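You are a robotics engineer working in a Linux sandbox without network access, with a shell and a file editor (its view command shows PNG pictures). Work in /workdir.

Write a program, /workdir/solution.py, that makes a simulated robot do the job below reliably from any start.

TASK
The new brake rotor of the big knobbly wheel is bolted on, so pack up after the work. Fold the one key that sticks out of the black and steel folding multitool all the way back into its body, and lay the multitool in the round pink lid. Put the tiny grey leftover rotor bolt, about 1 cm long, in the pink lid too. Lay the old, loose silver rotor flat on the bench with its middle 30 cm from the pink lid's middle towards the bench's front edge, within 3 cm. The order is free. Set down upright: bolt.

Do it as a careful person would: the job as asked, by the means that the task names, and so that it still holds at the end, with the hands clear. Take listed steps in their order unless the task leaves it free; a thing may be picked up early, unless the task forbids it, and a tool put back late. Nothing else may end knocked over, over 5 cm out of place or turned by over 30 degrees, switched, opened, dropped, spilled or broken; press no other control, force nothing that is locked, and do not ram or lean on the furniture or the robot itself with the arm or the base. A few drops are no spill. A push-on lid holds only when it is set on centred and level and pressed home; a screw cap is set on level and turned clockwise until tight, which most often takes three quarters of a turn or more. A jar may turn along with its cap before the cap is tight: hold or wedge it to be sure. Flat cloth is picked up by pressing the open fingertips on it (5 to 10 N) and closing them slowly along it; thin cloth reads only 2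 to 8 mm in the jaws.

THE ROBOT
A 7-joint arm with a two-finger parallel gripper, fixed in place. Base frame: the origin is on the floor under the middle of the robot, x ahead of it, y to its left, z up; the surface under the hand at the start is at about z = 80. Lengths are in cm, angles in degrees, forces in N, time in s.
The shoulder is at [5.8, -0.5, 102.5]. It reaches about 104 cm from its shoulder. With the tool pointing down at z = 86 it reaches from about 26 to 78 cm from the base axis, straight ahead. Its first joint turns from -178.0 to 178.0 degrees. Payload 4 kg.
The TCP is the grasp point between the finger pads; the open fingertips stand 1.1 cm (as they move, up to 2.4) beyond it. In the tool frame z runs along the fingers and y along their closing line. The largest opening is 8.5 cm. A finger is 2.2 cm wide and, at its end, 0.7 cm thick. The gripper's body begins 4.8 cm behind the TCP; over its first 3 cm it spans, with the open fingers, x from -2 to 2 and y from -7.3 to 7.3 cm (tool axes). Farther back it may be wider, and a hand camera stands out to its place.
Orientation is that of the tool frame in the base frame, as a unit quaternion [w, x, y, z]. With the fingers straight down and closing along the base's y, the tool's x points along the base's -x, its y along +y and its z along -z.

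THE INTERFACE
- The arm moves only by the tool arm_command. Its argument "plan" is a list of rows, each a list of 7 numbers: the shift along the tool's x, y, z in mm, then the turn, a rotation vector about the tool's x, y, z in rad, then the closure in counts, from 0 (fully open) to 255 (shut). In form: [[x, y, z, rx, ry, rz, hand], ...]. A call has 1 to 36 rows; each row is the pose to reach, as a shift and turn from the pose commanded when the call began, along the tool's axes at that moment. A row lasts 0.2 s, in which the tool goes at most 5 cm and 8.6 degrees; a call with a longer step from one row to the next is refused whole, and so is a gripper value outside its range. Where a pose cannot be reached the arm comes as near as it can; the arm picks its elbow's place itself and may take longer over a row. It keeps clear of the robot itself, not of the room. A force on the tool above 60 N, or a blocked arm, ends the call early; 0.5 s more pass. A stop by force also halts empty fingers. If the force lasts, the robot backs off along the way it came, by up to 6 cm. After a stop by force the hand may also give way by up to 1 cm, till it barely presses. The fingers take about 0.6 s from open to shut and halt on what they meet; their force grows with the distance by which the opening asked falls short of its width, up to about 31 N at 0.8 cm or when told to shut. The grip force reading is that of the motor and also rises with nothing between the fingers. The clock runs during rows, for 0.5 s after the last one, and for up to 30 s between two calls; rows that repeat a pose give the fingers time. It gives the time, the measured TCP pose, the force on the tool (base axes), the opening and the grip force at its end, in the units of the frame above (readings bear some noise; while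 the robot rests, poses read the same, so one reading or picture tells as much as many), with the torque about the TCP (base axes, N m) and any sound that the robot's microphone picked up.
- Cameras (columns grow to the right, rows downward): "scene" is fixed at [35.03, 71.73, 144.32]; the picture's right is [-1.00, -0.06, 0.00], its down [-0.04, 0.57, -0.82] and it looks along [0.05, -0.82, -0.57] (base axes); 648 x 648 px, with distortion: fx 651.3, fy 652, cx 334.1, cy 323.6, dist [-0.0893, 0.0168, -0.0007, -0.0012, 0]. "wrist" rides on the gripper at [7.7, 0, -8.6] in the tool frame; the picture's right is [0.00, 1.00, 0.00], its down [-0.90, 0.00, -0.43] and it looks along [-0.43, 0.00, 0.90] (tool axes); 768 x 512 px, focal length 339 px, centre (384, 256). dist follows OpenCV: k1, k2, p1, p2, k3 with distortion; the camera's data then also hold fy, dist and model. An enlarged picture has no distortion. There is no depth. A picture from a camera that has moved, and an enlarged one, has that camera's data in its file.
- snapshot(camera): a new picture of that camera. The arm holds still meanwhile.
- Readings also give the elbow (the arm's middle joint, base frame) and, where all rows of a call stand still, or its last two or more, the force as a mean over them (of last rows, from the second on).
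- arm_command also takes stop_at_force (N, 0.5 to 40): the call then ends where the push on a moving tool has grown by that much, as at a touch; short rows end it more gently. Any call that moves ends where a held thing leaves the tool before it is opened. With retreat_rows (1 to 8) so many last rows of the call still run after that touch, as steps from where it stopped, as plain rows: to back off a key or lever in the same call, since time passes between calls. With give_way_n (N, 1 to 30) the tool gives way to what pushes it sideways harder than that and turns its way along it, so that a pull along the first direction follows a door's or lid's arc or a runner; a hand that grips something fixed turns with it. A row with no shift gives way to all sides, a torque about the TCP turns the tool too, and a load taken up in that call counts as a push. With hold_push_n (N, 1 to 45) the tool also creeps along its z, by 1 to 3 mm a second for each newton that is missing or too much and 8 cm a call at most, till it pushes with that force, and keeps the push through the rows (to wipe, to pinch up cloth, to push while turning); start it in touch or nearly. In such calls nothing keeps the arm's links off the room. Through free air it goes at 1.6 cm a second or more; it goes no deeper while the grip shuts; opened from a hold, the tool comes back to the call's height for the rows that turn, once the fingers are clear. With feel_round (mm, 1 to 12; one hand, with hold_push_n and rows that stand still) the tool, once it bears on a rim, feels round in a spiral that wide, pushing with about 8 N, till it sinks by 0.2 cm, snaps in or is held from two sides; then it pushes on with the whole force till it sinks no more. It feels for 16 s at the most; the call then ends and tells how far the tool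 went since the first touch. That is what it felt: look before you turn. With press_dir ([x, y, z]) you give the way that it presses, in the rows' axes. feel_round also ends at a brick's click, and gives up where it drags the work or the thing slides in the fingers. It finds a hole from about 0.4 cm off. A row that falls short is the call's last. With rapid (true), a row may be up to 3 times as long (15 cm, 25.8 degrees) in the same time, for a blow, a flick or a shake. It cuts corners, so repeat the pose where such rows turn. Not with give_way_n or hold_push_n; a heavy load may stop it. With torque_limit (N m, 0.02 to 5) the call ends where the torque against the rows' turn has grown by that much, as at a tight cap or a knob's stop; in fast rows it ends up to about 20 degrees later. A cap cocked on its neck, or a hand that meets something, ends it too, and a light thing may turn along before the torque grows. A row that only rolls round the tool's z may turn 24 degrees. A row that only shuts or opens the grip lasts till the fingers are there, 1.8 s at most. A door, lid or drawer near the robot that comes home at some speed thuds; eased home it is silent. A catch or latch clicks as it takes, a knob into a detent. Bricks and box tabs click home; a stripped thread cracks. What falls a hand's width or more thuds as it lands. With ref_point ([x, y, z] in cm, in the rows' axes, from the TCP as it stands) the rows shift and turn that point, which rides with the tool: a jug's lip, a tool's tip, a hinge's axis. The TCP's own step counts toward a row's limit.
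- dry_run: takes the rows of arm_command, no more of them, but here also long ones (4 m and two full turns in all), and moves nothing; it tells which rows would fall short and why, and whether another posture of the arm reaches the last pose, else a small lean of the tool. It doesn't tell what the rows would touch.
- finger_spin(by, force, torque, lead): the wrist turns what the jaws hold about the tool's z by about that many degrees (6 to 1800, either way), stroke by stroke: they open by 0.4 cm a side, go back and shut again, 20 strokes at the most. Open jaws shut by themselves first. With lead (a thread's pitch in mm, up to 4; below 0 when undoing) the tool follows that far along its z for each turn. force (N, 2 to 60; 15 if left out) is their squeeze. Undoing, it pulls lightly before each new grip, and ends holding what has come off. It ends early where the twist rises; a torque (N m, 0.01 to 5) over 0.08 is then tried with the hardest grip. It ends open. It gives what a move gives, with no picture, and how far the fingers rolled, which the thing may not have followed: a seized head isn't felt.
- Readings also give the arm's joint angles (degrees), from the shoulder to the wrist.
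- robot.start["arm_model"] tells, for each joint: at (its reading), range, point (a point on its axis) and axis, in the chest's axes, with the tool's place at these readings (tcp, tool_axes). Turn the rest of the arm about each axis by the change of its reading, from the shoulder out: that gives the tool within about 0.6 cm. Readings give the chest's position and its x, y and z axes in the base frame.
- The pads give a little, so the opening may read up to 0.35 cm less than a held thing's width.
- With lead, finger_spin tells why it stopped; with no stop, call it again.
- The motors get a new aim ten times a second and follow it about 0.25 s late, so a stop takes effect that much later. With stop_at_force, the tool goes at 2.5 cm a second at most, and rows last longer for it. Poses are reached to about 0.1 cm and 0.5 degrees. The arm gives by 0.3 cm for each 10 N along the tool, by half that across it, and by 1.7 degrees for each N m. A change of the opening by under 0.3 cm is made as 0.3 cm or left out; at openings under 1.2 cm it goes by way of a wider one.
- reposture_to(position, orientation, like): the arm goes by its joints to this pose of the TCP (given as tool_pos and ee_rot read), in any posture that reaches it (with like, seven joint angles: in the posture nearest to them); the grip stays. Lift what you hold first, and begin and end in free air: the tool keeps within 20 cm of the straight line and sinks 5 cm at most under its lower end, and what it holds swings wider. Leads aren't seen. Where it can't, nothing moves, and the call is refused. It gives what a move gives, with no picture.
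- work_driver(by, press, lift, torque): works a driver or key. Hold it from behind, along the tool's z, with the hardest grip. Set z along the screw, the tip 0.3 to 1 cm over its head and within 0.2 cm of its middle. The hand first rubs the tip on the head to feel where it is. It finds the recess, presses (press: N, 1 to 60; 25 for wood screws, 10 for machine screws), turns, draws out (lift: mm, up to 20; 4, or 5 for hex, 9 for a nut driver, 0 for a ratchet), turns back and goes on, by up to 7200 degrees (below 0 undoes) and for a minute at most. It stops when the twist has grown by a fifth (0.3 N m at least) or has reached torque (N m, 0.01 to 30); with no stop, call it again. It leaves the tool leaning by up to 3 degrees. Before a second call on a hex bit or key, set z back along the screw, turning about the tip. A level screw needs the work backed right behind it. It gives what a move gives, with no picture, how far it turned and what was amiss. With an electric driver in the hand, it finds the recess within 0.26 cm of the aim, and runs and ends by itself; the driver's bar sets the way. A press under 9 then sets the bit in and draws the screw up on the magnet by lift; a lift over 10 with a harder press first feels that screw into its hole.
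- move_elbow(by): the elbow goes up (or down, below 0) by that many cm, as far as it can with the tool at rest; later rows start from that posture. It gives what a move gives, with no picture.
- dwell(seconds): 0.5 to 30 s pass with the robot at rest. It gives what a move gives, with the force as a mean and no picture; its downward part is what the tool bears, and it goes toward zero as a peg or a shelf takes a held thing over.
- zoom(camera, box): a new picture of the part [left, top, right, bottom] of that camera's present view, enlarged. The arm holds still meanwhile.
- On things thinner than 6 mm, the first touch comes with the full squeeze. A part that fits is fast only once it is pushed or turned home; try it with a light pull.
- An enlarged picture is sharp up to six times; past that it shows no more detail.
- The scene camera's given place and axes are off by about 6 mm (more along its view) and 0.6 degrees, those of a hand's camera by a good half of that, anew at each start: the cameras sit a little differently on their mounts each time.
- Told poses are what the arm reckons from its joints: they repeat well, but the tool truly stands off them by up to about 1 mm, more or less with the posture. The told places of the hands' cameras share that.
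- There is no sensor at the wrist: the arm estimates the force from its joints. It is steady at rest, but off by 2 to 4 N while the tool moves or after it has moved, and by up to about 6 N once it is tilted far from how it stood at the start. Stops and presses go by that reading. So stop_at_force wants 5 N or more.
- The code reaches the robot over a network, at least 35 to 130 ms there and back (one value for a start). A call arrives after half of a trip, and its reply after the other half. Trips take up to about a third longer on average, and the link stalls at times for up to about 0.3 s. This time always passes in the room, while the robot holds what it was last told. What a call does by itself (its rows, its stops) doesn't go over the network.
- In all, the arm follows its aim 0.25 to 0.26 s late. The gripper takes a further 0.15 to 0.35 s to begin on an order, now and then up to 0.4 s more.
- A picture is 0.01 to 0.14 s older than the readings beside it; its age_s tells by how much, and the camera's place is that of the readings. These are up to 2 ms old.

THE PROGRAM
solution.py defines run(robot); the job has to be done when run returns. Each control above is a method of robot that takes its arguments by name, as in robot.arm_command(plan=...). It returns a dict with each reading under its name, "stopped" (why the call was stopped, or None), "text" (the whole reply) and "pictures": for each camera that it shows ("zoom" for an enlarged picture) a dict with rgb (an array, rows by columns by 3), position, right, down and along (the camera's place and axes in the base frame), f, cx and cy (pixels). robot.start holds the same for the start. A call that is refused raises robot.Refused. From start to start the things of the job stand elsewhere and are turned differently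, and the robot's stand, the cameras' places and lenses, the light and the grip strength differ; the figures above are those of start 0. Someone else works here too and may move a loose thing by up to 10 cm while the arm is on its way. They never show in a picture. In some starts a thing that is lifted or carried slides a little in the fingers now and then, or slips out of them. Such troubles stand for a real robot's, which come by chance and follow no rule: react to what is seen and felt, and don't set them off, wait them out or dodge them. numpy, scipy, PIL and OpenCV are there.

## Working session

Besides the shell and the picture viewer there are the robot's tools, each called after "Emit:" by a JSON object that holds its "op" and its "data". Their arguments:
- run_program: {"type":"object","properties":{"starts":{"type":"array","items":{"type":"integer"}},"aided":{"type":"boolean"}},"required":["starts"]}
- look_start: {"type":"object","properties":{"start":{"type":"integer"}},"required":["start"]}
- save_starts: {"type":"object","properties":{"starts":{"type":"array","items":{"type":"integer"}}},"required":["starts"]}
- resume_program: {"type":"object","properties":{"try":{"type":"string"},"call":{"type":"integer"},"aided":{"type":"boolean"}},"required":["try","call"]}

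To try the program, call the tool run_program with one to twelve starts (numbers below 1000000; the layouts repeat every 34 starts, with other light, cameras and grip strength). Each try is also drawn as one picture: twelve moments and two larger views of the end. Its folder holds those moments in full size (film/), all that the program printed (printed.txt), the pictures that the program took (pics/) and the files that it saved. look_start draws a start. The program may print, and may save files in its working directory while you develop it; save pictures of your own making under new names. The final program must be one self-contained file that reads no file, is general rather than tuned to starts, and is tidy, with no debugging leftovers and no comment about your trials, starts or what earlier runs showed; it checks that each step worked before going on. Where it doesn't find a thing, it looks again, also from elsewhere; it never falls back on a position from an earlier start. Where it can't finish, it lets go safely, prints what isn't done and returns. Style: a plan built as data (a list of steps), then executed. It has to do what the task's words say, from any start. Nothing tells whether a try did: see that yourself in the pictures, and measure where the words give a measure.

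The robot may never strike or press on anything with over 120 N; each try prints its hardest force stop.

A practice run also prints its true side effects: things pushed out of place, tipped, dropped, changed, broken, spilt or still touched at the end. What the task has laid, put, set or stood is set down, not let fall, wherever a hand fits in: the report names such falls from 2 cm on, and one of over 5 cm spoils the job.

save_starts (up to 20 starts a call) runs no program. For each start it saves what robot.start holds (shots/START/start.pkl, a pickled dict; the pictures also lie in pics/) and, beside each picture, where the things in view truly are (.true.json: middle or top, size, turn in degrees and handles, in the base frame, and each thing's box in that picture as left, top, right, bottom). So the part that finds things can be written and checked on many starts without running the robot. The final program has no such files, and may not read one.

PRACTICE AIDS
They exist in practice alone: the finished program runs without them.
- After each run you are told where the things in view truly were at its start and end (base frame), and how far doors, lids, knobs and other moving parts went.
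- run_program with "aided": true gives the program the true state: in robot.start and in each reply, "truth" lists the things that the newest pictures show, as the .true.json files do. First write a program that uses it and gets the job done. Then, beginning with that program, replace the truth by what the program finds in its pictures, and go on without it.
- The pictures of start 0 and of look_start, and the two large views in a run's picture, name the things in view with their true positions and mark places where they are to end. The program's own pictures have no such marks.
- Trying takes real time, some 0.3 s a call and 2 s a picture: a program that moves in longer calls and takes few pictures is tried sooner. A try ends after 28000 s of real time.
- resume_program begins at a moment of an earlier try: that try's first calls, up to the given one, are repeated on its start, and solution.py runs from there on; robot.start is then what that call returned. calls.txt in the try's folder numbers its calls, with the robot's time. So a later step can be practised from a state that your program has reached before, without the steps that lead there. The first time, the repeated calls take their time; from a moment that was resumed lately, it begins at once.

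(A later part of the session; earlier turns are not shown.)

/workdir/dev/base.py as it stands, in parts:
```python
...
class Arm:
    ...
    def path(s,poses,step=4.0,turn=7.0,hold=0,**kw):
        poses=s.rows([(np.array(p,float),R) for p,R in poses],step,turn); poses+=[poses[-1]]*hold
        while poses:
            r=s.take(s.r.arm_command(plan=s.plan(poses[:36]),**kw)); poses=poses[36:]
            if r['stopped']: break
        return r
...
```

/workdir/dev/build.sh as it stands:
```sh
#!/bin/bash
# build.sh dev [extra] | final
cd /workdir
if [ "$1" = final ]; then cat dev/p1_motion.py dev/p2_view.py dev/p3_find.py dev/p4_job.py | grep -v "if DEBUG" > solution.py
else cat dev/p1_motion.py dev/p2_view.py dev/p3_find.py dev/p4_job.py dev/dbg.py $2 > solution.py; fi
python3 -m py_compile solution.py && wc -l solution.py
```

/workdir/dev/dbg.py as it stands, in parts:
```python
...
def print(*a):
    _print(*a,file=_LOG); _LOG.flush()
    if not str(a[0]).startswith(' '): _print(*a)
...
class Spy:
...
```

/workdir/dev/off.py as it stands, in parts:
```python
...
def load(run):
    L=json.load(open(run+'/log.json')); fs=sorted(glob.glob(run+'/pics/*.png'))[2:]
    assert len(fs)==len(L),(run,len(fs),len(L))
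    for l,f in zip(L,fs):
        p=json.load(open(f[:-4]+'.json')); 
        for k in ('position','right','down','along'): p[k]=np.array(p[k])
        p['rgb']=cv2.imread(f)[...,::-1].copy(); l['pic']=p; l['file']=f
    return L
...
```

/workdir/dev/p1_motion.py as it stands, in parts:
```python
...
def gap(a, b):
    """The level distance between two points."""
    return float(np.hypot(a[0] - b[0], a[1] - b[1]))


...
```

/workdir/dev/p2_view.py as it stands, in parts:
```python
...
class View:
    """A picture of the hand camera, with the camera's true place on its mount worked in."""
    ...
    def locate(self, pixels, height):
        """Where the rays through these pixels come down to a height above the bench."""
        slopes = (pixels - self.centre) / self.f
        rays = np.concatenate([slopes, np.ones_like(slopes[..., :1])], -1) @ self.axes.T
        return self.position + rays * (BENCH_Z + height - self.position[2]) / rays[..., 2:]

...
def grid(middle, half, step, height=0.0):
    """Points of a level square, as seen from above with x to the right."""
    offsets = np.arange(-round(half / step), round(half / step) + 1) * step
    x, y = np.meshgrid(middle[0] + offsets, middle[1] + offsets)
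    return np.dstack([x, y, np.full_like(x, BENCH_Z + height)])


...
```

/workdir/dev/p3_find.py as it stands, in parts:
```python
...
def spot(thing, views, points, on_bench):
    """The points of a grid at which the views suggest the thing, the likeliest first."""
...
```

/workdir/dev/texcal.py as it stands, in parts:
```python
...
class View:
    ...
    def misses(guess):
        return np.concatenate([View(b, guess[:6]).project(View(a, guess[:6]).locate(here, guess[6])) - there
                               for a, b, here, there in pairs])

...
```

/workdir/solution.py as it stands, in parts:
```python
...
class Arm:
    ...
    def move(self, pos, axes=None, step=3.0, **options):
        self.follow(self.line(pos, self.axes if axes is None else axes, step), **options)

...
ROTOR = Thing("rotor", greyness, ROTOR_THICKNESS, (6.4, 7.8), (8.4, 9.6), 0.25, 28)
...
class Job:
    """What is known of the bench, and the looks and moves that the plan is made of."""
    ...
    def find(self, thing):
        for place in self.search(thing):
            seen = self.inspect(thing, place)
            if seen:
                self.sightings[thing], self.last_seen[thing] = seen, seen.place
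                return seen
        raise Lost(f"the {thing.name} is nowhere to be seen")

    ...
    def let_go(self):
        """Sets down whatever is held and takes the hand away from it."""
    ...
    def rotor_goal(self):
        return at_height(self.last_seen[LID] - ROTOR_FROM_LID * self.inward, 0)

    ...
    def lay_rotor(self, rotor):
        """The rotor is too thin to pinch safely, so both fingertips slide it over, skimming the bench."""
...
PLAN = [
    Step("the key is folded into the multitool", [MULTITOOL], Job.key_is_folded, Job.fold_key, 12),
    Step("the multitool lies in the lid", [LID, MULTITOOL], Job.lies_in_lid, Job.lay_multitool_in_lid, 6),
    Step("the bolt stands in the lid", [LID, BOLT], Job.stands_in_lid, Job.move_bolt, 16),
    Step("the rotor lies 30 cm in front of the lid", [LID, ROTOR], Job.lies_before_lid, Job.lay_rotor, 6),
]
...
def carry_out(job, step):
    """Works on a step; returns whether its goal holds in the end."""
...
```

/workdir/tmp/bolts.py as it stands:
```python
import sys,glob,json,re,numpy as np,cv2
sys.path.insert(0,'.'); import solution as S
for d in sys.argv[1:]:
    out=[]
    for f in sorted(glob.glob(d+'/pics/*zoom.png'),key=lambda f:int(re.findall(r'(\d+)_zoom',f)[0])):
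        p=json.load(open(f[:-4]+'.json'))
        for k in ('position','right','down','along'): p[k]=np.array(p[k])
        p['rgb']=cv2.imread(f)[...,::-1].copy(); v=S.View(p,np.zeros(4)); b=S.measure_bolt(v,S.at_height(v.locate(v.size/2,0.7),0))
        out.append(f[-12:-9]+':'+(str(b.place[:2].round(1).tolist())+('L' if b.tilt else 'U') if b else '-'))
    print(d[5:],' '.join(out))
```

```bash
cd /workdir; python3 tmp/bolts.py runs/036_start10648; A=runs/036_start4096/pics; python3 dev/mont.py tmp/m.png 3 4 $A/{160,163,166,169,187,210,236,262}_zoom.png $(ls runs/036_start10648/pics/*zoom.png | head -4); cat dev/mont.py | head -20; sed -n '138,150p;183,200p' runs/036_start4096/calls.txt | paste -sd' '
```

```text
036_start10648 143:[38.0, 27.3]U 164:[75.3, 32.5]L 190:[54.5, 24.2]L 219:[54.5, 23.9]U 240:[75.0, 31.6]U 268:[74.9, 31.6]U
import sys,cv2,numpy as np
out=sys.argv[1]; H=int(sys.argv[2]); W=int(sys.argv[3]); fs=sys.argv[4:]
ims=[cv2.imread(f) for f in fs]
ims=[cv2.resize(i,(int(i.shape[1]*H/i.shape[0]),H),interpolation=cv2.INTER_AREA) for i in ims]
for i,f in zip(ims,fs): cv2.putText(i,'/'.join(f.split('/')[-3:])[-40:],(2,12),0,0.4,(255,255,255),1)
rows=[[]]
for i in ims:
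    if sum(x.shape[1] for x in rows[-1])+i.shape[1]>W and rows[-1]: rows.append([])
    rows[-1].append(i)
rows=[np.hstack(r) for r in rows]; w=max(r.shape[1] for r in rows)
cv2.imwrite(out,np.vstack([np.pad(r,((0,0),(0,w-r.shape[1]),(0,0))) for r in rows]))
138 229.8 s zoom 139 231.6 s arm_command 140 231.7 s snapshot 141 231.8 s zoom 142 233.0 s arm_command 143 236.0 s arm_command 144 240.0 s reposture_to 145 242.0 s arm_command 146 242.0 s snapshot 147 243.9 s arm_command 148 244.0 s snapshot 149 245.6 s arm_command 150 245.7 s snapshot 183 301.8 s arm_command 184 306.6 s arm_command 185 307.4 s arm_command 186 308.1 s arm_command 187 309.5 s arm_command 188 311.5 s arm_command 189 313.3 s arm_command 190 316.1 s arm_command 191 318.1 s arm_command 192 319.5 s arm_command 193 322.0 s arm_command 194 324.2 s arm_command 195 328.1 s reposture_to 196 331.0 s arm_command 197 332.6 s arm_command 198 332.7 s snapshot 199 334.3 s arm_command 200 334.4 s snapshot
```

```bash
cd /workdir; A=runs/036_start4096/pics; B=runs/036_start10648/pics; python3 dev/mont.py tmp/m.png 210 1280 $A/{160,163,166,169,187,210,236,262}_zoom.png $B/{143,164,190}_zoom.png $A/159_wrist.png
```

```text
(no output)
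```

View /workdir/tmp/m.png

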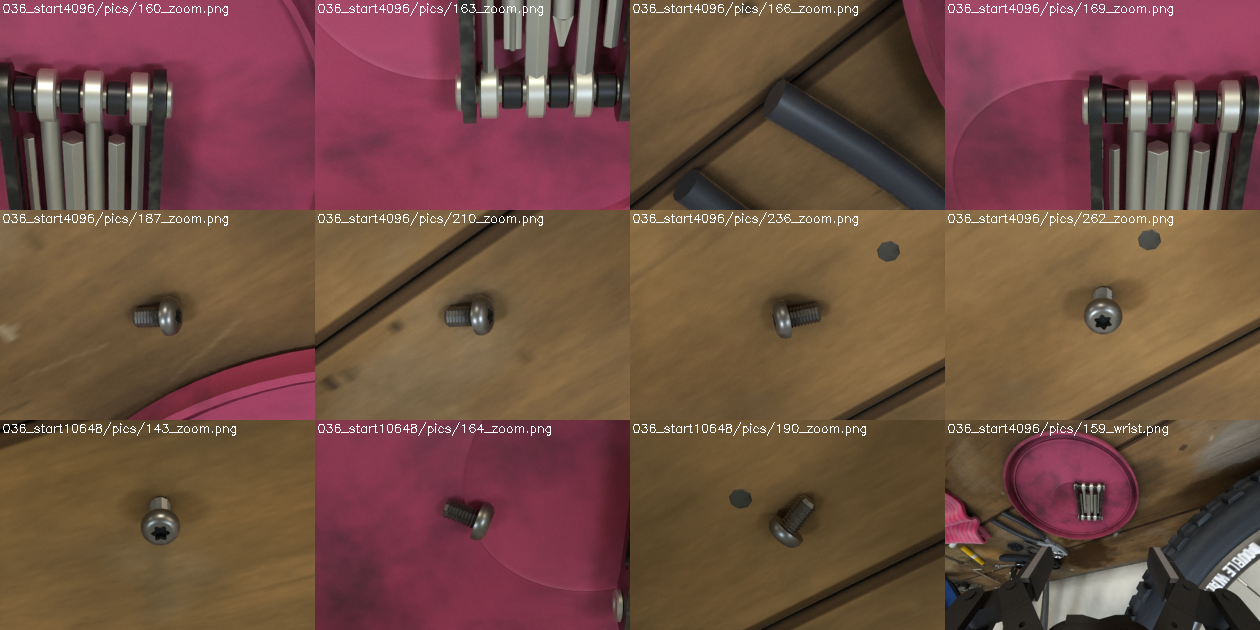

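Emit:
{"op": "run_program", "data": {"starts": [20402,23803,27204,30607,34008,37410,40812,44214,47617,51018,54419,57820]}}

```text
start 20402: the program ran to its end; ended at 303 s after 168 calls; force stops 0; side effects: none; picture: runs/037_start20402/film.png
truly, at the start (base frame, cm): star key middle [40.1, 40.4, 81.4], turned to 152.0 degrees (shut 0.0, open 180.0); folding multitool middle [38.0, 44.4, 80.7], turned -71.0 degrees; pink lid top [77.3, 38.1, 80.2], turned -45.0 degrees; spare bolt middle [51.8, 13.4, 80.5], turned -115.0 degrees; slotted brake rotor middle [35.3, 63.7, 80.1], turned -45.0 degrees; front bench boards top [31.8, 38.9, 80.0], turned -45.0 degrees; three millimetre key middle [37.3, 42.1, 80.7], turned to -0.0 degrees (shut 0.0, open 180.0); cross-head key middle [38.3, 42.6, 80.7], turned to -0.0 degrees (shut 0.0, open 180.0); five millimetre key middle [37.8, 45.6, 80.7], turned to -0.0 degrees (shut 0.0, open 180.0); four millimetre key middle [36.7, 45.6, 80.7], turned to -0.0 degrees (shut 0.0, open 180.0); thinnest hex key middle [38.5, 46.8, 80.7], turned to -0.0 degrees (shut 0.0, open 180.0)
truly, at the end (base frame, cm): star key middle [75.3, 39.2, 80.9], turned to -0.0 degrees (shut 0.0, open 180.0); folding multitool middle [76.6, 40.5, 80.9], turned -164.0 degrees; pink lid top [77.3, 38.0, 80.2], turned -45.0 degrees; spare bolt middle [78.1, 34.7, 80.7], turned -105.0 degrees; slotted brake rotor middle [56.0, 16.7, 80.1], turned -40.0 degrees; front bench boards top [31.8, 38.9, 80.0], turned -45.0 degrees
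truly, parts that move: star key turns from 0 (shut) to 180 (open) degrees: 152 at the start, -0 to 152.2 on the way, -0 at the end; three millimetre key turns from 0 (shut) to 180 (open) degrees: -0 at the start, -0 to -0 on the way, -0 at the end; cross-head key turns from 0 (shut) to 180 (open) degrees: -0 at the start, -0 to -0 on the way, -0 at the end; five millimetre key turns from 0 (shut) to 180 (open) degrees: -0 at the start, -0 to -0 on the way, -0 at the end; four millimetre key turns from 0 (shut) to 180 (open) degrees: -0 at the start, -0 to -0 on the way, -0 at the end; thinnest hex key turns from 0 (shut) to 180 (open) degrees: -0 at the start, -0 to -0 on the way, -0 at the end; pliers handle turns from 0 (shut) to 32 (open) degrees: 0 at the start, 0 to 0 on the way, 0 at the end; inner race turns from 0 (shut) to 360 (open) degrees: 0 at the start, 0 to 0 on the way, 0 at the end
Working on 'the multitool lies in the lid': it slipped out of the fingers.
All done.

start 23803: the program ran to its end; ended at 457 s after 249 calls; force stops 0; side effects: none; picture: runs/037_start23803/film.png
truly, at the start (base frame, cm): star key middle [38.2, 46.8, 81.4], turned to 152.0 degrees (shut 0.0, open 180.0); folding multitool middle [40.8, 43.2, 80.7], turned 115.0 degrees; pink lid top [77.3, 38.1, 80.2], turned -45.0 degrees; spare bolt middle [46.0, 22.6, 80.5], turned -64.0 degrees; slotted brake rotor middle [35.3, 63.7, 80.1], turned -45.0 degrees; front bench boards top [31.8, 38.9, 80.0], turned -45.0 degrees; thinnest hex key middle [40.5, 40.7, 80.7], turned to -0.0 degrees (shut 0.0, open 180.0); five millimetre key middle [41.1, 42.0, 80.7], turned to -0.0 degrees (shut 0.0, open 180.0); four millimetre key middle [42.2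, 42.2, 80.7], turned to -0.0 degrees (shut 0.0, open 180.0); cross-head key middle [40.3, 44.9, 80.7], turned to -0.0 degrees (shut 0.0, open 180.0); three millimetre key middle [41.2, 45.5, 80.7], turned to -0.0 degrees (shut 0.0, open 180.0)
truly, at the end (base frame, cm): star key middle [75.2, 39.3, 80.9], turned to -0.0 degrees (shut 0.0, open 180.0); folding multitool middle [76.5, 40.5, 80.9], turned -165.0 degrees; pink lid top [77.3, 38.0, 80.2], turned -45.0 degrees; spare bolt middle [78.2, 34.5, 80.7], turned 16.0 degrees; slotted brake rotor middle [56.4, 16.9, 80.1], turned -41.0 degrees; front bench boards top [31.8, 38.9, 80.0], turned -45.0 degrees
truly, parts that move: star key turns from 0 (shut) to 180 (open) degrees: 152 at the start, -0 to 152.2 on the way, -0 at the end; thinnest hex key turns from 0 (shut) to 180 (open) degrees: -0 at the start, -0 to -0 on the way, -0 at the end; five millimetre key turns from 0 (shut) to 180 (open) degrees: -0 at the start, -0 to -0 on the way, -0 at the end; four millimetre key turns from 0 (shut) to 180 (open) degrees: -0 at the start, -0 to -0 on the way, -0 at the end; cross-head key turns from 0 (shut) to 180 (open) degrees: -0 at the start, -0 to -0 on the way, -0 at the end; three millimetre key turns from 0 (shut) to 180 (open) degrees: -0 at the start, -0 to -0 on the way, -0 at the end; pliers handle turns from 0 (shut) to 32 (open) degrees: 0 at the start, 0 to 0 on the way, 0 at the end; inner race turns from 0 (shut) to 360 (open) degrees: 0 at the start, 0 to 0 on the way, 0 at the end
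Working on 'the multitool lies in the lid': it slipped out of the fingers.
Working on 'the bolt stands in the lid': it slipped out of the fingers.
Working on 'the bolt stands in the lid': the fingers missed it and read 0.0 cm.
All done.

start 27204: the program ran to its end; ended at 292 s after 163 calls; force stops 0; side effects: none; picture: runs/037_start27204/film.png
truly, at the start (base frame, cm): star key middle [50.7, 27.1, 81.4], turned to 152.0 degrees (shut 0.0, open 180.0); folding multitool middle [47.1, 29.7, 80.7], turned -46.0 degrees; pink lid top [77.3, 38.1, 80.2], turned -45.0 degrees; spare bolt middle [49.6, 11.9, 80.5], turned -124.0 degrees; slotted brake rotor middle [35.8, 63.0, 80.1], turned 133.0 degrees; front bench boards top [31.8, 38.9, 80.0], turned -45.0 degrees; four millimetre key middle [45.4, 30.3, 80.7], turned to -0.0 degrees (shut 0.0, open 180.0); five millimetre key middle [46.4, 30.8, 80.7], turned to -0.0 degrees (shut 0.0, open 180.0); thinnest hex key middle [46.6, 32.2, 80.7], turned to -0.0 degrees (shut 0.0, open 180.0); three millimetre key middle [47.4, 27.4, 80.7], turned to -0.0 degrees (shut 0.0, open 180.0); cross-head key middle [48.1, 28.3, 80.7], turned to -0.0 degrees (shut 0.0, open 180.0)
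truly, at the end (base frame, cm): star key middle [75.4, 39.3, 80.9], turned to -0.0 degrees (shut 0.0, open 180.0); folding multitool middle [76.8, 40.5, 80.9], turned -165.0 degrees; pink lid top [77.3, 38.0, 80.2], turned -45.0 degrees; spare bolt middle [78.2, 34.4, 80.7], turned -114.0 degrees; slotted brake rotor middle [56.0, 16.7, 80.1], turned 139.0 degrees; front bench boards top [31.8, 38.9, 80.0], turned -45.0 degrees
truly, parts that move: star key turns from 0 (shut) to 180 (open) degrees: 152 at the start, -0 to 152.1 on the way, -0 at the end; four millimetre key turns from 0 (shut) to 180 (open) degrees: -0 at the start, -0 to -0 on the way, -0 at the end; five millimetre key turns from 0 (shut) to 180 (open) degrees: -0 at the start, -0 to -0 on the way, -0 at the end; thinnest hex key turns from 0 (shut) to 180 (open) degrees: -0 at the start, -0 to -0 on the way, -0 at the end; three millimetre key turns from 0 (shut) to 180 (open) degrees: -0 at the start, -0 to -0 on the way, -0 at the end; cross-head key turns from 0 (shut) to 180 (open) degrees: -0 at the start, -0 to -0 on the way, -0 at the end; pliers handle turns from 0 (shut) to 32 (open) degrees: 0 at the start, 0 to 0 on the way, 0 at the end; spanner jaw slides from 0 (shut) to 26 (open) mm: 12 at the start, 12 to 12 on the way, 12 at the end
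All done.

start 30607: the program ran to its end; ended at 270 s after 152 calls; force stops 0; side effects: none; picture: runs/037_start30607/film.png
truly, at the start (base frame, cm): star key middle [54.7, -21.8, 81.4], turned to 152.0 degrees (shut 0.0, open 180.0); folding multitool middle [53.5, -17.5, 80.7], turned -85.0 degrees; pink lid top [71.6, -27.8, 80.2], turned -90.0 degrees; spare bolt middle [47.5, -11.0, 80.5], turned 159.0 degrees; slotted brake rotor middle [60.0, 20.0, 80.1], turned -90.0 degrees; front bench boards top [40.0, 5.0, 80.0], turned -90.0 degrees; rotor bolt middle [83.0, 6.0, 115.4], turned -88.0 degrees; thinnest hex key middle [54.6, -15.2, 80.7], turned to -0.0 degrees (shut 0.0, open 180.0); four millimetre key middle [52.6, -16.0, 80.7], turned to -0.0 degrees (shut 0.0, open 180.0); five millimetre key middle [53.7, -16.2, 80.7], turned to -0.0 degrees (shut 0.0, open 180.0); rotor bolt middle [83.1, 3.8, 115.3], turned -88.0 degrees
truly, at the end (base frame, cm): star key middle [71.4, -25.7, 80.9], turned to -0.0 degrees (shut 0.0, open 180.0); folding multitool middle [73.2, -25.9, 80.9], turned 145.0 degrees; pink lid top [71.6, -27.8, 80.2], turned -90.0 degrees; spare bolt middle [69.4, -30.7, 80.7], turned 148.0 degrees; slotted brake rotor middle [41.5, -28.0, 80.1], turned -87.0 degrees; front bench boards top [40.0, 5.0, 80.0], turned -90.0 degrees; cross-head key middle [71.9, -24.7, 80.9], turned to -0.0 degrees (shut 0.0, open 180.0); pink tub lid middle [71.6, -27.8, 80.6], turned -90.0 degrees; three millimetre key middle [72.4, -23.7, 80.9], turned to -0.0 degrees (shut 0.0, open 180.0)
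truly, parts that move: star key turns from 0 (shut) to 180 (open) degrees: 152 at the start, 0 to 152 on the way, -0 at the end; thinnest hex key turns from 0 (shut) to 180 (open) degrees: -0 at the start, -0 to -0 on the way, -0 at the end; four millimetre key turns from 0 (shut) to 180 (open) degrees: -0 at the start, -0 to -0 on the way, -0 at the end; five millimetre key turns from 0 (shut) to 180 (open) degrees: -0 at the start, -0 to -0 on the way, -0 at the end; mountain bike axle turns from 0 (shut) to 360 (open) degrees: -0 at the start, -0 to -0 on the way, -0 at the end; wheel cassette turns from 0 (shut) to 360 (open) degrees: 0 at the start, 0 to 0 on the way, 0 at the end; three millimetre key turns from 0 (shut) to 180 (open) degrees: -0 at the start, -0 to -0 on the way, -0 at the end; cross-head key turns from 0 (shut) to 180 (open) degrees: -0 at the start, -0 to -0 on the way, -0 at the end
All done.

start 34008: the program ran to its end; ended at 369 s after 210 calls; force stops 0; side effects: none; picture: runs/037_start34008/film.png
truly, at the start (base frame, cm): star key middle [46.0, -24.6, 81.4], turned to 152.0 degrees (shut 0.0, open 180.0); folding multitool middle [48.5, -20.9, 80.7], turned -135.0 degrees; pink lid top [71.6, -27.8, 80.2], turned -90.0 degrees; spare bolt middle [33.6, -34.6, 80.5], turned -26.0 degrees; slotted brake rotor middle [58.4, 21.0, 80.1], turned 23.0 degrees; front bench boards top [40.0, 5.0, 80.0], turned -90.0 degrees; wavy brake rotor middle [83.4, 4.8, 117.3], turned -88.0 degrees
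truly, at the end (base frame, cm): star key middle [71.4, -25.6, 80.9], turned to -0.0 degrees (shut 0.0, open 180.0); folding multitool middle [73.2, -25.9, 80.9], turned 145.0 degrees; pink lid top [71.5, -27.8, 80.2], turned -90.0 degrees; spare bolt middle [69.4, -30.6, 80.7], turned 63.0 degrees; slotted brake rotor middle [41.6, -27.9, 80.1], turned 19.0 degrees; front bench boards top [40.0, 5.0, 80.0], turned -90.0 degrees; cross-head key middle [71.9, -24.6, 80.9], turned to -0.0 degrees (shut 0.0, open 180.0); pink tub lid middle [71.5, -27.8, 80.6], turned -90.0 degrees; three millimetre key middle [72.4, -23.7, 80.9], turned to -0.0 degrees (shut 0.0, open 180.0)
truly, parts that move: star key turns from 0 (shut) to 180 (open) degrees: 152 at the start, -0 to 152 on the way, -0 at the end; four millimetre key turns from 0 (shut) to 180 (open) degrees: -0 at the start, -0 to -0 on the way, -0 at the end; thinnest hex key turns from 0 (shut) to 180 (open) degrees: -0 at the start, -0 to -0 on the way, -0 at the end; five millimetre key turns from 0 (shut) to 180 (open) degrees: -0 at the start, -0 to -0 on the way, -0 at the end; three millimetre key turns from 0 (shut) to 180 (open) degrees: -0 at the start, -0 to -0 on the way, -0 at the end; cross-head key turns from 0 (shut) to 180 (open) degrees: -0 at the start, -0 to -0 on the way, -0 at the end; pliers handle turns from 0 (shut) to 32 (open) degrees: 0 at the start, 0 to 0 on the way, 0 at the end
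Working on 'the key is folded into the multitool': it slipped out of the fingers.
Working on 'the bolt stands in the lid': it slipped out of the fingers.
All done.

start 37410: the program ran to its end; ended at 357 s after 195 calls; force stops 0; side effects: none; picture: runs/037_start37410/film.png
truly, at the start (base frame, cm): star key middle [39.1, 43.3, 81.4], turned to 152.0 degrees (shut 0.0, open 180.0); folding multitool middle [43.2, 41.4, 80.7], turned 144.0 degrees; pink lid top [73.8, 34.5, 80.2], turned -45.0 degrees; spare bolt middle [56.5, 21.9, 80.5], turned 116.0 degrees; slotted brake rotor middle [30.2, 61.0, 80.1], turned -49.0 degrees; front bench boards top [28.3, 35.4, 80.0], turned -45.0 degrees; thinnest hex key middle [44.2, 39.0, 80.7], turned to -0.0 degrees (shut 0.0, open 180.0); five millimetre key middle [44.1, 40.4, 80.7], turned to -0.0 degrees (shut 0.0, open 180.0); four millimetre key middle [44.9, 41.1, 80.7], turned to -0.0 degrees (shut 0.0, open 180.0); cross-head key middle [41.9, 42.6, 80.7], turned to -0.0 degrees (shut 0.0, open 180.0); three millimetre key middle [42.4, 43.6, 80.7], turned to -0.0 degrees (shut 0.0, open 180.0); pink tub lid middle [73.8, 34.5, 80.6], turned -45.0 degrees
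truly, at the end (base frame, cm): star key middle [71.8, 35.9, 80.9], turned to -0.0 degrees (shut 0.0, open 180.0); folding multitool middle [73.1, 37.1, 80.9], turned -166.0 degrees; pink lid top [73.8, 34.5, 80.2], turned -45.0 degrees; spare bolt middle [74.7, 31.1, 80.7], turned 116.0 degrees; slotted brake rotor middle [52.7, 13.2, 80.1], turned 3.0 degrees; front bench boards top [28.3, 35.4, 80.0], turned -45.0 degrees
truly, parts that move: star key turns from 0 (shut) to 180 (open) degrees: 152 at the start, -0 to 152.2 on the way, -0 at the end; thinnest hex key turns from 0 (shut) to 180 (open) degrees: -0 at the start, -0 to -0 on the way, -0 at the end; five millimetre key turns from 0 (shut) to 180 (open) degrees: -0 at the start, -0 to -0 on the way, -0 at the end; four millimetre key turns from 0 (shut) to 180 (open) degrees: -0 at the start, -0 to -0 on the way, -0 at the end; cross-head key turns from 0 (shut) to 180 (open) degrees: -0 at the start, -0 to -0 on the way, -0 at the end; three millimetre key turns from 0 (shut) to 180 (open) degrees: -0 at the start, -0 to -0 on the way, -0 at the end; pliers handle turns from 0 (shut) to 32 (open) degrees: 0 at the start, 0 to 0 on the way, 0 at the end; inner race turns from 0 (shut) to 360 (open) degrees: 0 at the start, 0 to 0 on the way, 0 at the end
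All done.

start 40812: the program ran to its end; ended at 270 s after 149 calls; force stops 0; side effects: none; picture: runs/037_start40812/film.png
truly, at the start (base frame, cm): star key middle [60.3, 14.8, 81.4], turned to 152.0 degrees (shut 0.0, open 180.0); folding multitool middle [56.5, 17.2, 80.7], turned -43.0 degrees; pink lid top [80.9, 34.5, 80.2], turned -45.0 degrees; spare bolt middle [47.4, 30.5, 80.5], turned -85.0 degrees; slotted brake rotor middle [38.9, 60.1, 80.1], turned -45.0 degrees; front bench boards top [35.3, 35.4, 80.0], turned -45.0 degrees; four millimetre key middle [54.8, 17.7, 80.7], turned to -0.0 degrees (shut 0.0, open 180.0); three millimetre key middle [57.0, 14.9, 80.7], turned to -0.0 degrees (shut 0.0, open 180.0); five millimetre key middle [55.8, 18.3, 80.7], turned to -0.0 degrees (shut 0.0, open 180.0); cross-head key middle [57.6, 15.8, 80.7], turned to -0.0 degrees (shut 0.0, open 180.0); thinnest hex key middle [55.8, 19.7, 80.7], turned to -0.0 degrees (shut 0.0, open 180.0)
truly, at the end (base frame, cm): star key middle [79.0, 36.1, 80.9], turned to -0.0 degrees (shut 0.0, open 180.0); folding multitool middle [80.4, 37.2, 80.9], turned -168.0 degrees; pink lid top [80.8, 34.5, 80.2], turned -45.0 degrees; spare bolt middle [81.7, 31.0, 80.7], turned -99.0 degrees; slotted brake rotor middle [59.4, 13.6, 80.1], turned -41.0 degrees; front bench boards top [35.3, 35.4, 80.0], turned -45.0 degrees
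truly, parts that move: star key turns from 0 (shut) to 180 (open) degrees: 152 at the start, -0 to 152.1 on the way, -0 at the end; four millimetre key turns from 0 (shut) to 180 (open) degrees: -0 at the start, -0 to -0 on the way, -0 at the end; three millimetre key turns from 0 (shut) to 180 (open) degrees: -0 at the start, -0 to -0 on the way, -0 at the end; five millimetre key turns from 0 (shut) to 180 (open) degrees: -0 at the start, -0 to -0 on the way, -0 at the end; cross-head key turns from 0 (shut) to 180 (open) degrees: -0 at the start, -0 to -0 on the way, -0 at the end; thinnest hex key turns from 0 (shut) to 180 (open) degrees: -0 at the start, -0 to -0 on the way, -0 at the end; pliers handle turns from 0 (shut) to 32 (open) degrees: 0 at the start, 0 to 0 on the way, 0 at the end; mountain bike axle turns from 0 (shut) to 360 (open) degrees: -0 at the start, -0 to -0 on the way, -0 at the end
All done.

start 44214: the program ran to its end; ended at 291 s after 168 calls; force stops 0; side effects: none; picture: runs/037_start44214/film.png
truly, at the start (base frame, cm): star key middle [59.7, 25.2, 81.4], turned to 152.0 degrees (shut 0.0, open 180.0); folding multitool middle [56.9, 21.7, 80.7], turned 41.0 degrees; pink lid top [73.8, 34.5, 80.2], turned -45.0 degrees; spare bolt middle [40.5, 20.3, 80.5], turned -80.0 degrees; slotted brake rotor middle [31.8, 60.1, 80.1], turned -45.0 degrees; front bench boards top [28.3, 35.4, 80.0], turned -45.0 degrees; thinnest hex key middle [54.4, 21.3, 80.7], turned to -0.0 degrees (shut 0.0, open 180.0); five millimetre key middle [55.8, 21.1, 80.7], turned to -0.0 degrees (shut 0.0, open 180.0); four millimetre key middle [56.3, 20.1, 80.7], turned to -0.0 degrees (shut 0.0, open 180.0); cross-head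 key middle [58.4, 22.6, 80.7], turned to -0.0 degrees (shut 0.0, open 180.0)
truly, at the end (base frame, cm): star key middle [71.8, 35.8, 80.9], turned to 0.3 degrees (shut 0.0, open 180.0); folding multitool middle [73.2, 37.0, 80.9], turned -166.0 degrees; pink lid top [73.7, 34.4, 80.2], turned -45.0 degrees; spare bolt middle [74.5, 31.0, 80.7], turned -87.0 degrees; slotted brake rotor middle [52.6, 13.3, 80.1], turned -41.0 degrees
truly, parts that move: star key turns from 0 (shut) to 180 (open) degrees: 152 at the start, 0.3 to 152.1 on the way, 0.3 at the end; thinnest hex key turns from 0 (shut) to 180 (open) degrees: -0 at the start, -0 to -0 on the way, -0 at the end; five millimetre key turns from 0 (shut) to 180 (open) degrees: -0 at the start, -0 to -0 on the way, -0 at the end; four millimetre key turns from 0 (shut) to 180 (open) degrees: -0 at the start, -0 to -0 on the way, -0 at the end; cross-head key turns from 0 (shut) to 180 (open) degrees: -0 at the start, -0 to -0 on the way, -0 at the end; mountain bike axle turns from 0 (shut) to 360 (open) degrees: -0 at the start, -0 to -0 on the way, -0 at the end; three millimetre key turns from 0 (shut) to 180 (open) degrees: -0 at the start, -0 to -0 on the way, -0 at the end; pliers handle turns from 0 (shut) to 32 (open) degrees: 0 at the start, 0 to 0 on the way, 0 at the end
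All done.

start 47617: the program ran to its end; ended at 291 s after 168 calls; force stops 0; side effects: none; picture: runs/037_start47617/film.png
truly, at the start (base frame, cm): star key middle [44.8, 41.9, 81.4], turned to 152.0 degrees (shut 0.0, open 180.0); folding multitool middle [40.4, 41.0, 80.7], turned 0.0 degrees; pink lid top [73.8, 34.5, 80.2], turned -45.0 degrees; spare bolt middle [43.2, 14.4, 80.5], turned -36.0 degrees; slotted brake rotor middle [31.8, 60.1, 80.1], turned -45.0 degrees; front bench boards top [28.3, 35.4, 80.0], turned -45.0 degrees; three millimetre key middle [42.4, 39.7, 80.7], turned to -0.0 degrees (shut 0.0, open 180.0); four millimetre key middle [38.9, 40.2, 80.7], turned to -0.0 degrees (shut 0.0, open 180.0); cross-head key middle [42.2, 40.8, 80.7], turned to -0.0 degrees (shut 0.0, open 180.0); five millimetre key middle [39.2, 41.3, 80.7], turned to -0.0 degrees (shut 0.0, open 180.0); thinnest hex key middle [38.3, 42.4, 80.7], turned to -0.0 degrees (shut 0.0, open 180.0); pink tub lid middle [73.8, 34.5, 80.6], turned -45.0 degrees
truly, at the end (base frame, cm): star key middle [71.8, 35.8, 80.9], turned to -0.0 degrees (shut 0.0, open 180.0); folding multitool middle [73.2, 37.0, 80.9], turned -166.0 degrees; pink lid top [73.7, 34.5, 80.2], turned -45.0 degrees; spare bolt middle [74.5, 30.9, 80.7], turned -34.0 degrees; slotted brake rotor middle [52.4, 13.1, 80.1], turned -41.0 degrees; front bench boards top [28.3, 35.4, 80.0], turned -45.0 degrees
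truly, parts that move: star key turns from 0 (shut) to 180 (open) degrees: 152 at the start, -0 to 152.1 on the way, -0 at the end; three millimetre key turns from 0 (shut) to 180 (open) degrees: -0 at the start, -0 to -0 on the way, -0 at the end; four millimetre key turns from 0 (shut) to 180 (open) degrees: -0 at the start, -0 to -0 on the way, -0 at the end; cross-head key turns from 0 (shut) to 180 (open) degrees: -0 at the start, -0 to -0 on the way, -0 at the end; five millimetre key turns from 0 (shut) to 180 (open) degrees: -0 at the start, -0 to -0 on the way, -0 at the end; thinnest hex key turns from 0 (shut) to 180 (open) degrees: -0 at the start, -0 to -0 on the way, -0 at the end; pliers handle turns from 0 (shut) to 32 (open) degrees: 0 at the start, 0 to 0 on the way, 0 at the end; inner race turns from 0 (shut) to 360 (open) degrees: 0 at the start, 0 to 0 on the way, 0 at the end
Working on 'the multitool lies in the lid': it slipped out of the fingers.
All done.

start 51018: the program ran to its end; ended at 401 s after 215 calls; force stops 0; side effects: none; picture: runs/037_start51018/film.png
truly, at the start (base frame, cm): star key middle [43.7, 17.9, 81.4], turned to 152.0 degrees (shut 0.0, open 180.0); folding multitool middle [46.9, 14.8, 80.7], turned 125.0 degrees; pink lid top [73.8, 41.6, 80.2], turned -45.0 degrees; spare bolt middle [55.9, 33.2, 80.5], turned -109.0 degrees; slotted brake rotor middle [31.8, 67.2, 80.1], turned -45.0 degrees; front bench boards top [28.3, 42.4, 80.0], turned -45.0 degrees; thinnest hex key middle [47.0, 12.2, 80.7], turned to -0.0 degrees (shut 0.0, open 180.0); five millimetre key middle [47.4, 13.6, 80.7], turned to -0.0 degrees (shut 0.0, open 180.0); four millimetre key middle [48.4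, 14.0, 80.7], turned to -0.0 degrees (shut 0.0, open 180.0); cross-head key middle [46.1, 16.4, 80.7], turned to -0.0 degrees (shut 0.0, open 180.0); three millimetre key middle [46.9, 17.1, 80.7], turned to -0.0 degrees (shut 0.0, open 180.0)
truly, at the end (base frame, cm): star key middle [71.8, 42.7, 80.9], turned to -0.0 degrees (shut 0.0, open 180.0); folding multitool middle [73.1, 44.0, 80.9], turned -162.0 degrees; pink lid top [73.8, 41.5, 80.2], turned -45.0 degrees; spare bolt middle [74.9, 38.0, 80.7], turned -14.0 degrees; slotted brake rotor middle [52.6, 20.1, 80.1], turned -41.0 degrees; front bench boards top [28.3, 42.4, 80.0], turned -45.0 degrees
truly, parts that move: star key turns from 0 (shut) to 180 (open) degrees: 152 at the start, -0 to 152 on the way, -0 at the end; thinnest hex key turns from 0 (shut) to 180 (open) degrees: -0 at the start, -0 to -0 on the way, -0 at the end; five millimetre key turns from 0 (shut) to 180 (open) degrees: -0 at the start, -0 to -0 on the way, -0 at the end; four millimetre key turns from 0 (shut) to 180 (open) degrees: -0 at the start, -0 to -0 on the way, -0 at the end; cross-head key turns from 0 (shut) to 180 (open) degrees: -0 at the start, -0 to -0 on the way, -0 at the end; three millimetre key turns from 0 (shut) to 180 (open) degrees: -0 at the start, -0 to -0 on the way, -0 at the end; pliers handle turns from 0 (shut) to 32 (open) degrees: 0 at the start, 0 to 0 on the way, 0 at the end
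Working on 'the bolt stands in the lid': the fingers missed it and read 0.0 cm.
All done.

start 54419: the program ran to its end; ended at 267 s after 155 calls; force stops 0; side effects: none; picture: runs/037_start54419/film.png
truly, at the start (base frame, cm): star key middle [52.4, 12.0, 81.4], turned to 152.0 degrees (shut 0.0, open 180.0); folding multitool middle [56.7, 13.2, 80.7], turned -175.0 degrees; pink lid top [77.3, 38.1, 80.2], turned -45.0 degrees; spare bolt middle [50.7, 20.7, 80.5], turned 116.0 degrees; slotted brake rotor middle [35.3, 63.7, 80.1], turned -45.0 degrees; front bench boards top [31.8, 38.9, 80.0], turned -45.0 degrees; three millimetre key middle [54.7, 14.4, 80.7], turned to -0.0 degrees (shut 0.0, open 180.0)
truly, at the end (base frame, cm): star key middle [75.5, 39.3, 80.9], turned to -0.0 degrees (shut 0.0, open 180.0); folding multitool middle [76.8, 40.5, 80.9], turned -165.0 degrees; pink lid top [77.3, 38.0, 80.2], turned -45.0 degrees; spare bolt middle [78.2, 34.6, 80.7], turned 120.0 degrees; slotted brake rotor middle [56.1, 16.7, 80.1], turned -41.0 degrees; front bench boards top [31.8, 38.9, 80.0], turned -45.0 degrees
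truly, parts that move: star key turns from 0 (shut) to 180 (open) degrees: 152 at the start, -0 to 152.1 on the way, -0 at the end; three millimetre key turns from 0 (shut) to 180 (open) degrees: -0 at the start, -0 to -0 on the way, -0 at the end; cross-head key turns from 0 (shut) to 180 (open) degrees: -0 at the start, -0 to -0 on the way, -0 at the end; four millimetre key turns from 0 (shut) to 180 (open) degrees: -0 at the start, -0 to -0 on the way, -0 at the end; five millimetre key turns from 0 (shut) to 180 (open) degrees: -0 at the start, -0 to -0 on the way, -0 at the end; thinnest hex key turns from 0 (shut) to 180 (open) degrees: -0 at the start, -0 to -0 on the way, -0 at the end; pliers handle turns from 0 (shut) to 32 (open) degrees: 0 at the start, 0 to 0 on the way, 0 at the end; mountain bike axle turns from 0 (shut) to 360 (open) degrees: -0 at the start, -0 to -0 on the way, -0 at the end
All done.

start 57820: the program ran to its end; ended at 404 s after 221 calls; force stops 0; side effects: none; picture: runs/037_start57820/film.png
truly, at the start (base frame, cm): star key middle [36.0, 44.2, 81.4], turned to 152.0 degrees (shut 0.0, open 180.0); folding multitool middle [37.1, 39.8, 80.7], turned 93.0 degrees; pink lid top [70.3, 38.1, 80.2], turned -45.0 degrees; spare bolt middle [63.6, 12.0, 80.5], turned 143.0 degrees; slotted brake rotor middle [25.9, 63.3, 80.1], turned -114.0 degrees; front bench boards top [24.7, 38.9, 80.0], turned -45.0 degrees; thinnest hex key middle [35.9, 37.6, 80.7], turned to -0.0 degrees (shut 0.0, open 180.0); four millimetre key middle [38.0, 38.3, 80.7], turned to -0.0 degrees (shut 0.0, open 180.0); five millimetre key middle [36.9, 38.6, 80.7], turned to -0.0 degrees (shut 0.0, open 180.0); three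 millimetre key middle [38.3, 41.8, 80.7], turned to -0.0 degrees (shut 0.0, open 180.0); cross-head key middle [37.3, 41.6, 80.7], turned to -0.0 degrees (shut 0.0, open 180.0); pink rag middle [82.4, 9.0, 81.4], its own corners [[72.0, 19.8, 80.3], [88.0, 0.5, 80.3], [91.2, -2.4, 80.6], [85.7, 21.7, 80.5]], 38% lying open
truly, at the end (base frame, cm): star key middle [68.2, 39.4, 80.9], turned to 0.3 degrees (shut 0.0, open 180.0); folding multitool middle [69.5, 40.7, 80.9], turned -162.0 degrees; pink lid top [70.2, 38.0, 80.2], turned -45.0 degrees; spare bolt middle [71.2, 34.6, 80.7], turned 67.0 degrees; slotted brake rotor middle [48.9, 16.8, 80.1], turned -115.0 degrees; front bench boards top [24.7, 38.9, 80.0], turned -45.0 degrees; cross-head key middle [67.7, 40.4, 80.9], turned to -0.0 degrees (shut 0.0, open 180.0)
truly, parts that move: star key turns from 0 (shut) to 180 (open) degrees: 152 at the start, 0.3 to 152 on the way, 0.3 at the end; thinnest hex key turns from 0 (shut) to 180 (open) degrees: -0 at the start, -0 to -0 on the way, -0 at the end; four millimetre key turns from 0 (shut) to 180 (open) degrees: -0 at the start, -0 to -0 on the way, -0 at the end; five millimetre key turns from 0 (shut) to 180 (open) degrees: -0 at the start, -0 to -0 on the way, -0 at the end; three millimetre key turns from 0 (shut) to 180 (open) degrees: -0 at the start, -0 to -0 on the way, -0 at the end; cross-head key turns from 0 (shut) to 180 (open) degrees: -0 at the start, -0 to -0 on the way, -0 at the end; pliers handle turns from 0 (shut) to 32 (open) degrees: 0 at the start, 0 to 0 on the way, 0 at the end
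Working on 'the bolt stands in the lid': the fingers missed it and read 0.0 cm.
Working on 'the bolt stands in the lid': it slipped out of the fingers.
All done.
```

```bash
cd /workdir; cat > tmp/rot.py <<'E'
import sys,glob,json,re,numpy as np,cv2
sys.path.insert(0,'.'); import solution as S
for d in sys.argv[1:]:
    out=[]
    fs=sorted(glob.glob(d+'/pics/*wrist.png'),key=lambda f:int(re.findall(r'(\d+)_wrist',f)[0]))
    for f in fs[-22:]:
        p=json.load(open(f[:-4]+'.json'))
        for k in ('position','right','down','along'): p[k]=np.array(p[k])
        if abs(p['position'][2]-80.2-28*np.cos(np.radians(36)))>0.35: continue
        p['rgb']=cv2.imread(f)[...,::-1].copy(); v=S.View(p,np.zeros(4)); c=v.locate(v.centre+[0,-88],0.2); pts=S.grid(c,22,0.3,0.2)
        L=S.spot(S.ROTOR,[v],pts,np.ones(pts.shape[:2],bool))
        if L and (not out or S.gap(L[0],out[-1])>1): out.append(L[0][:2].round().tolist())
    if len(out)>2: print(d[5:],out)
E
python3 tmp/rot.py runs/03[67]*; python3 tmp/bolts.py runs/037_start{37410,23803,51018,57820}
```

```text
036_start1020 [[65.0, 15.0], [48.0, 5.0], [47.0, -34.0]]
036_start5150 [[32.0, 60.0], [45.0, 27.0], [45.0, 28.0], [53.0, 12.0]]
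036_start8422 [[28.0, 64.0], [48.0, 30.0], [49.0, 17.0]]
037_start37410 [[30.0, 61.0], [37.0, 45.0], [49.0, 18.0], [52.0, 13.0]]
037_start37410 119:[55.9, 22.1]U 141:[74.2, 31.3]U 222:[74.2, 31.3]U
037_start23803 143:[45.9, 22.6]U 164:[53.0, 25.4]L 187:- 190:- 207:[43.7, 28.6]L 232:[44.6, 27.8]U 253:[78.2, 34.5]U 282:[78.3, 34.5]U
037_start51018 123:[55.6, 33.0]U 142:[63.2, 32.3]L 168:[52.0, 26.6]L 195:[52.1, 26.4]U 218:[74.8, 37.9]U 246:[74.8, 37.9]U
037_start57820 139:[63.6, 12.0]U 157:[60.8, 7.9]U 175:[58.7, 8.3]L 200:[52.2, 20.4]U 220:[71.3, 34.7]U 252:[71.3, 34.7]U
```

```bash
cd /workdir; cat > dev/x10.py <<'E'

def run(robot):
    robot=Spy(robot); job=Job(robot); arm=job.arm
    for step in PLAN[:3]: carry_out(job,step)
    home=job.find(ROTOR).place; goal=job.rotor_goal(); move=arm.move; res={}
    def push(to,force):
        job.rotor_goal=lambda: to
        def m(*a,**k):
            if 'hold_push_n' in k: k['hold_push_n']=force
            move(*a,**k)
        arm.move=m; misses=[]
        r=job.sightings[ROTOR]
        for i in range(5):
            try: job.lay_rotor(r)
            except Trouble as e: print(' trouble',e); job.let_go()
            r=job.find(ROTOR); misses.append(round(gap(r.place,to),1))
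            if misses[-1]<1.5: break
        return misses
    for i in range(12):
        f=(5,8)[i%2]
        res.setdefault(('fwd',f),[]).append(push(goal,f)); res.setdefault(('back',f),[]).append(push(home,f))
    for k,v in sorted(res.items()): print('X',k,[m if len(m)>1 else 'ok' for m in v])
E
dev/build.sh dev dev/x10.py
```

```text
1058 solution.py
```

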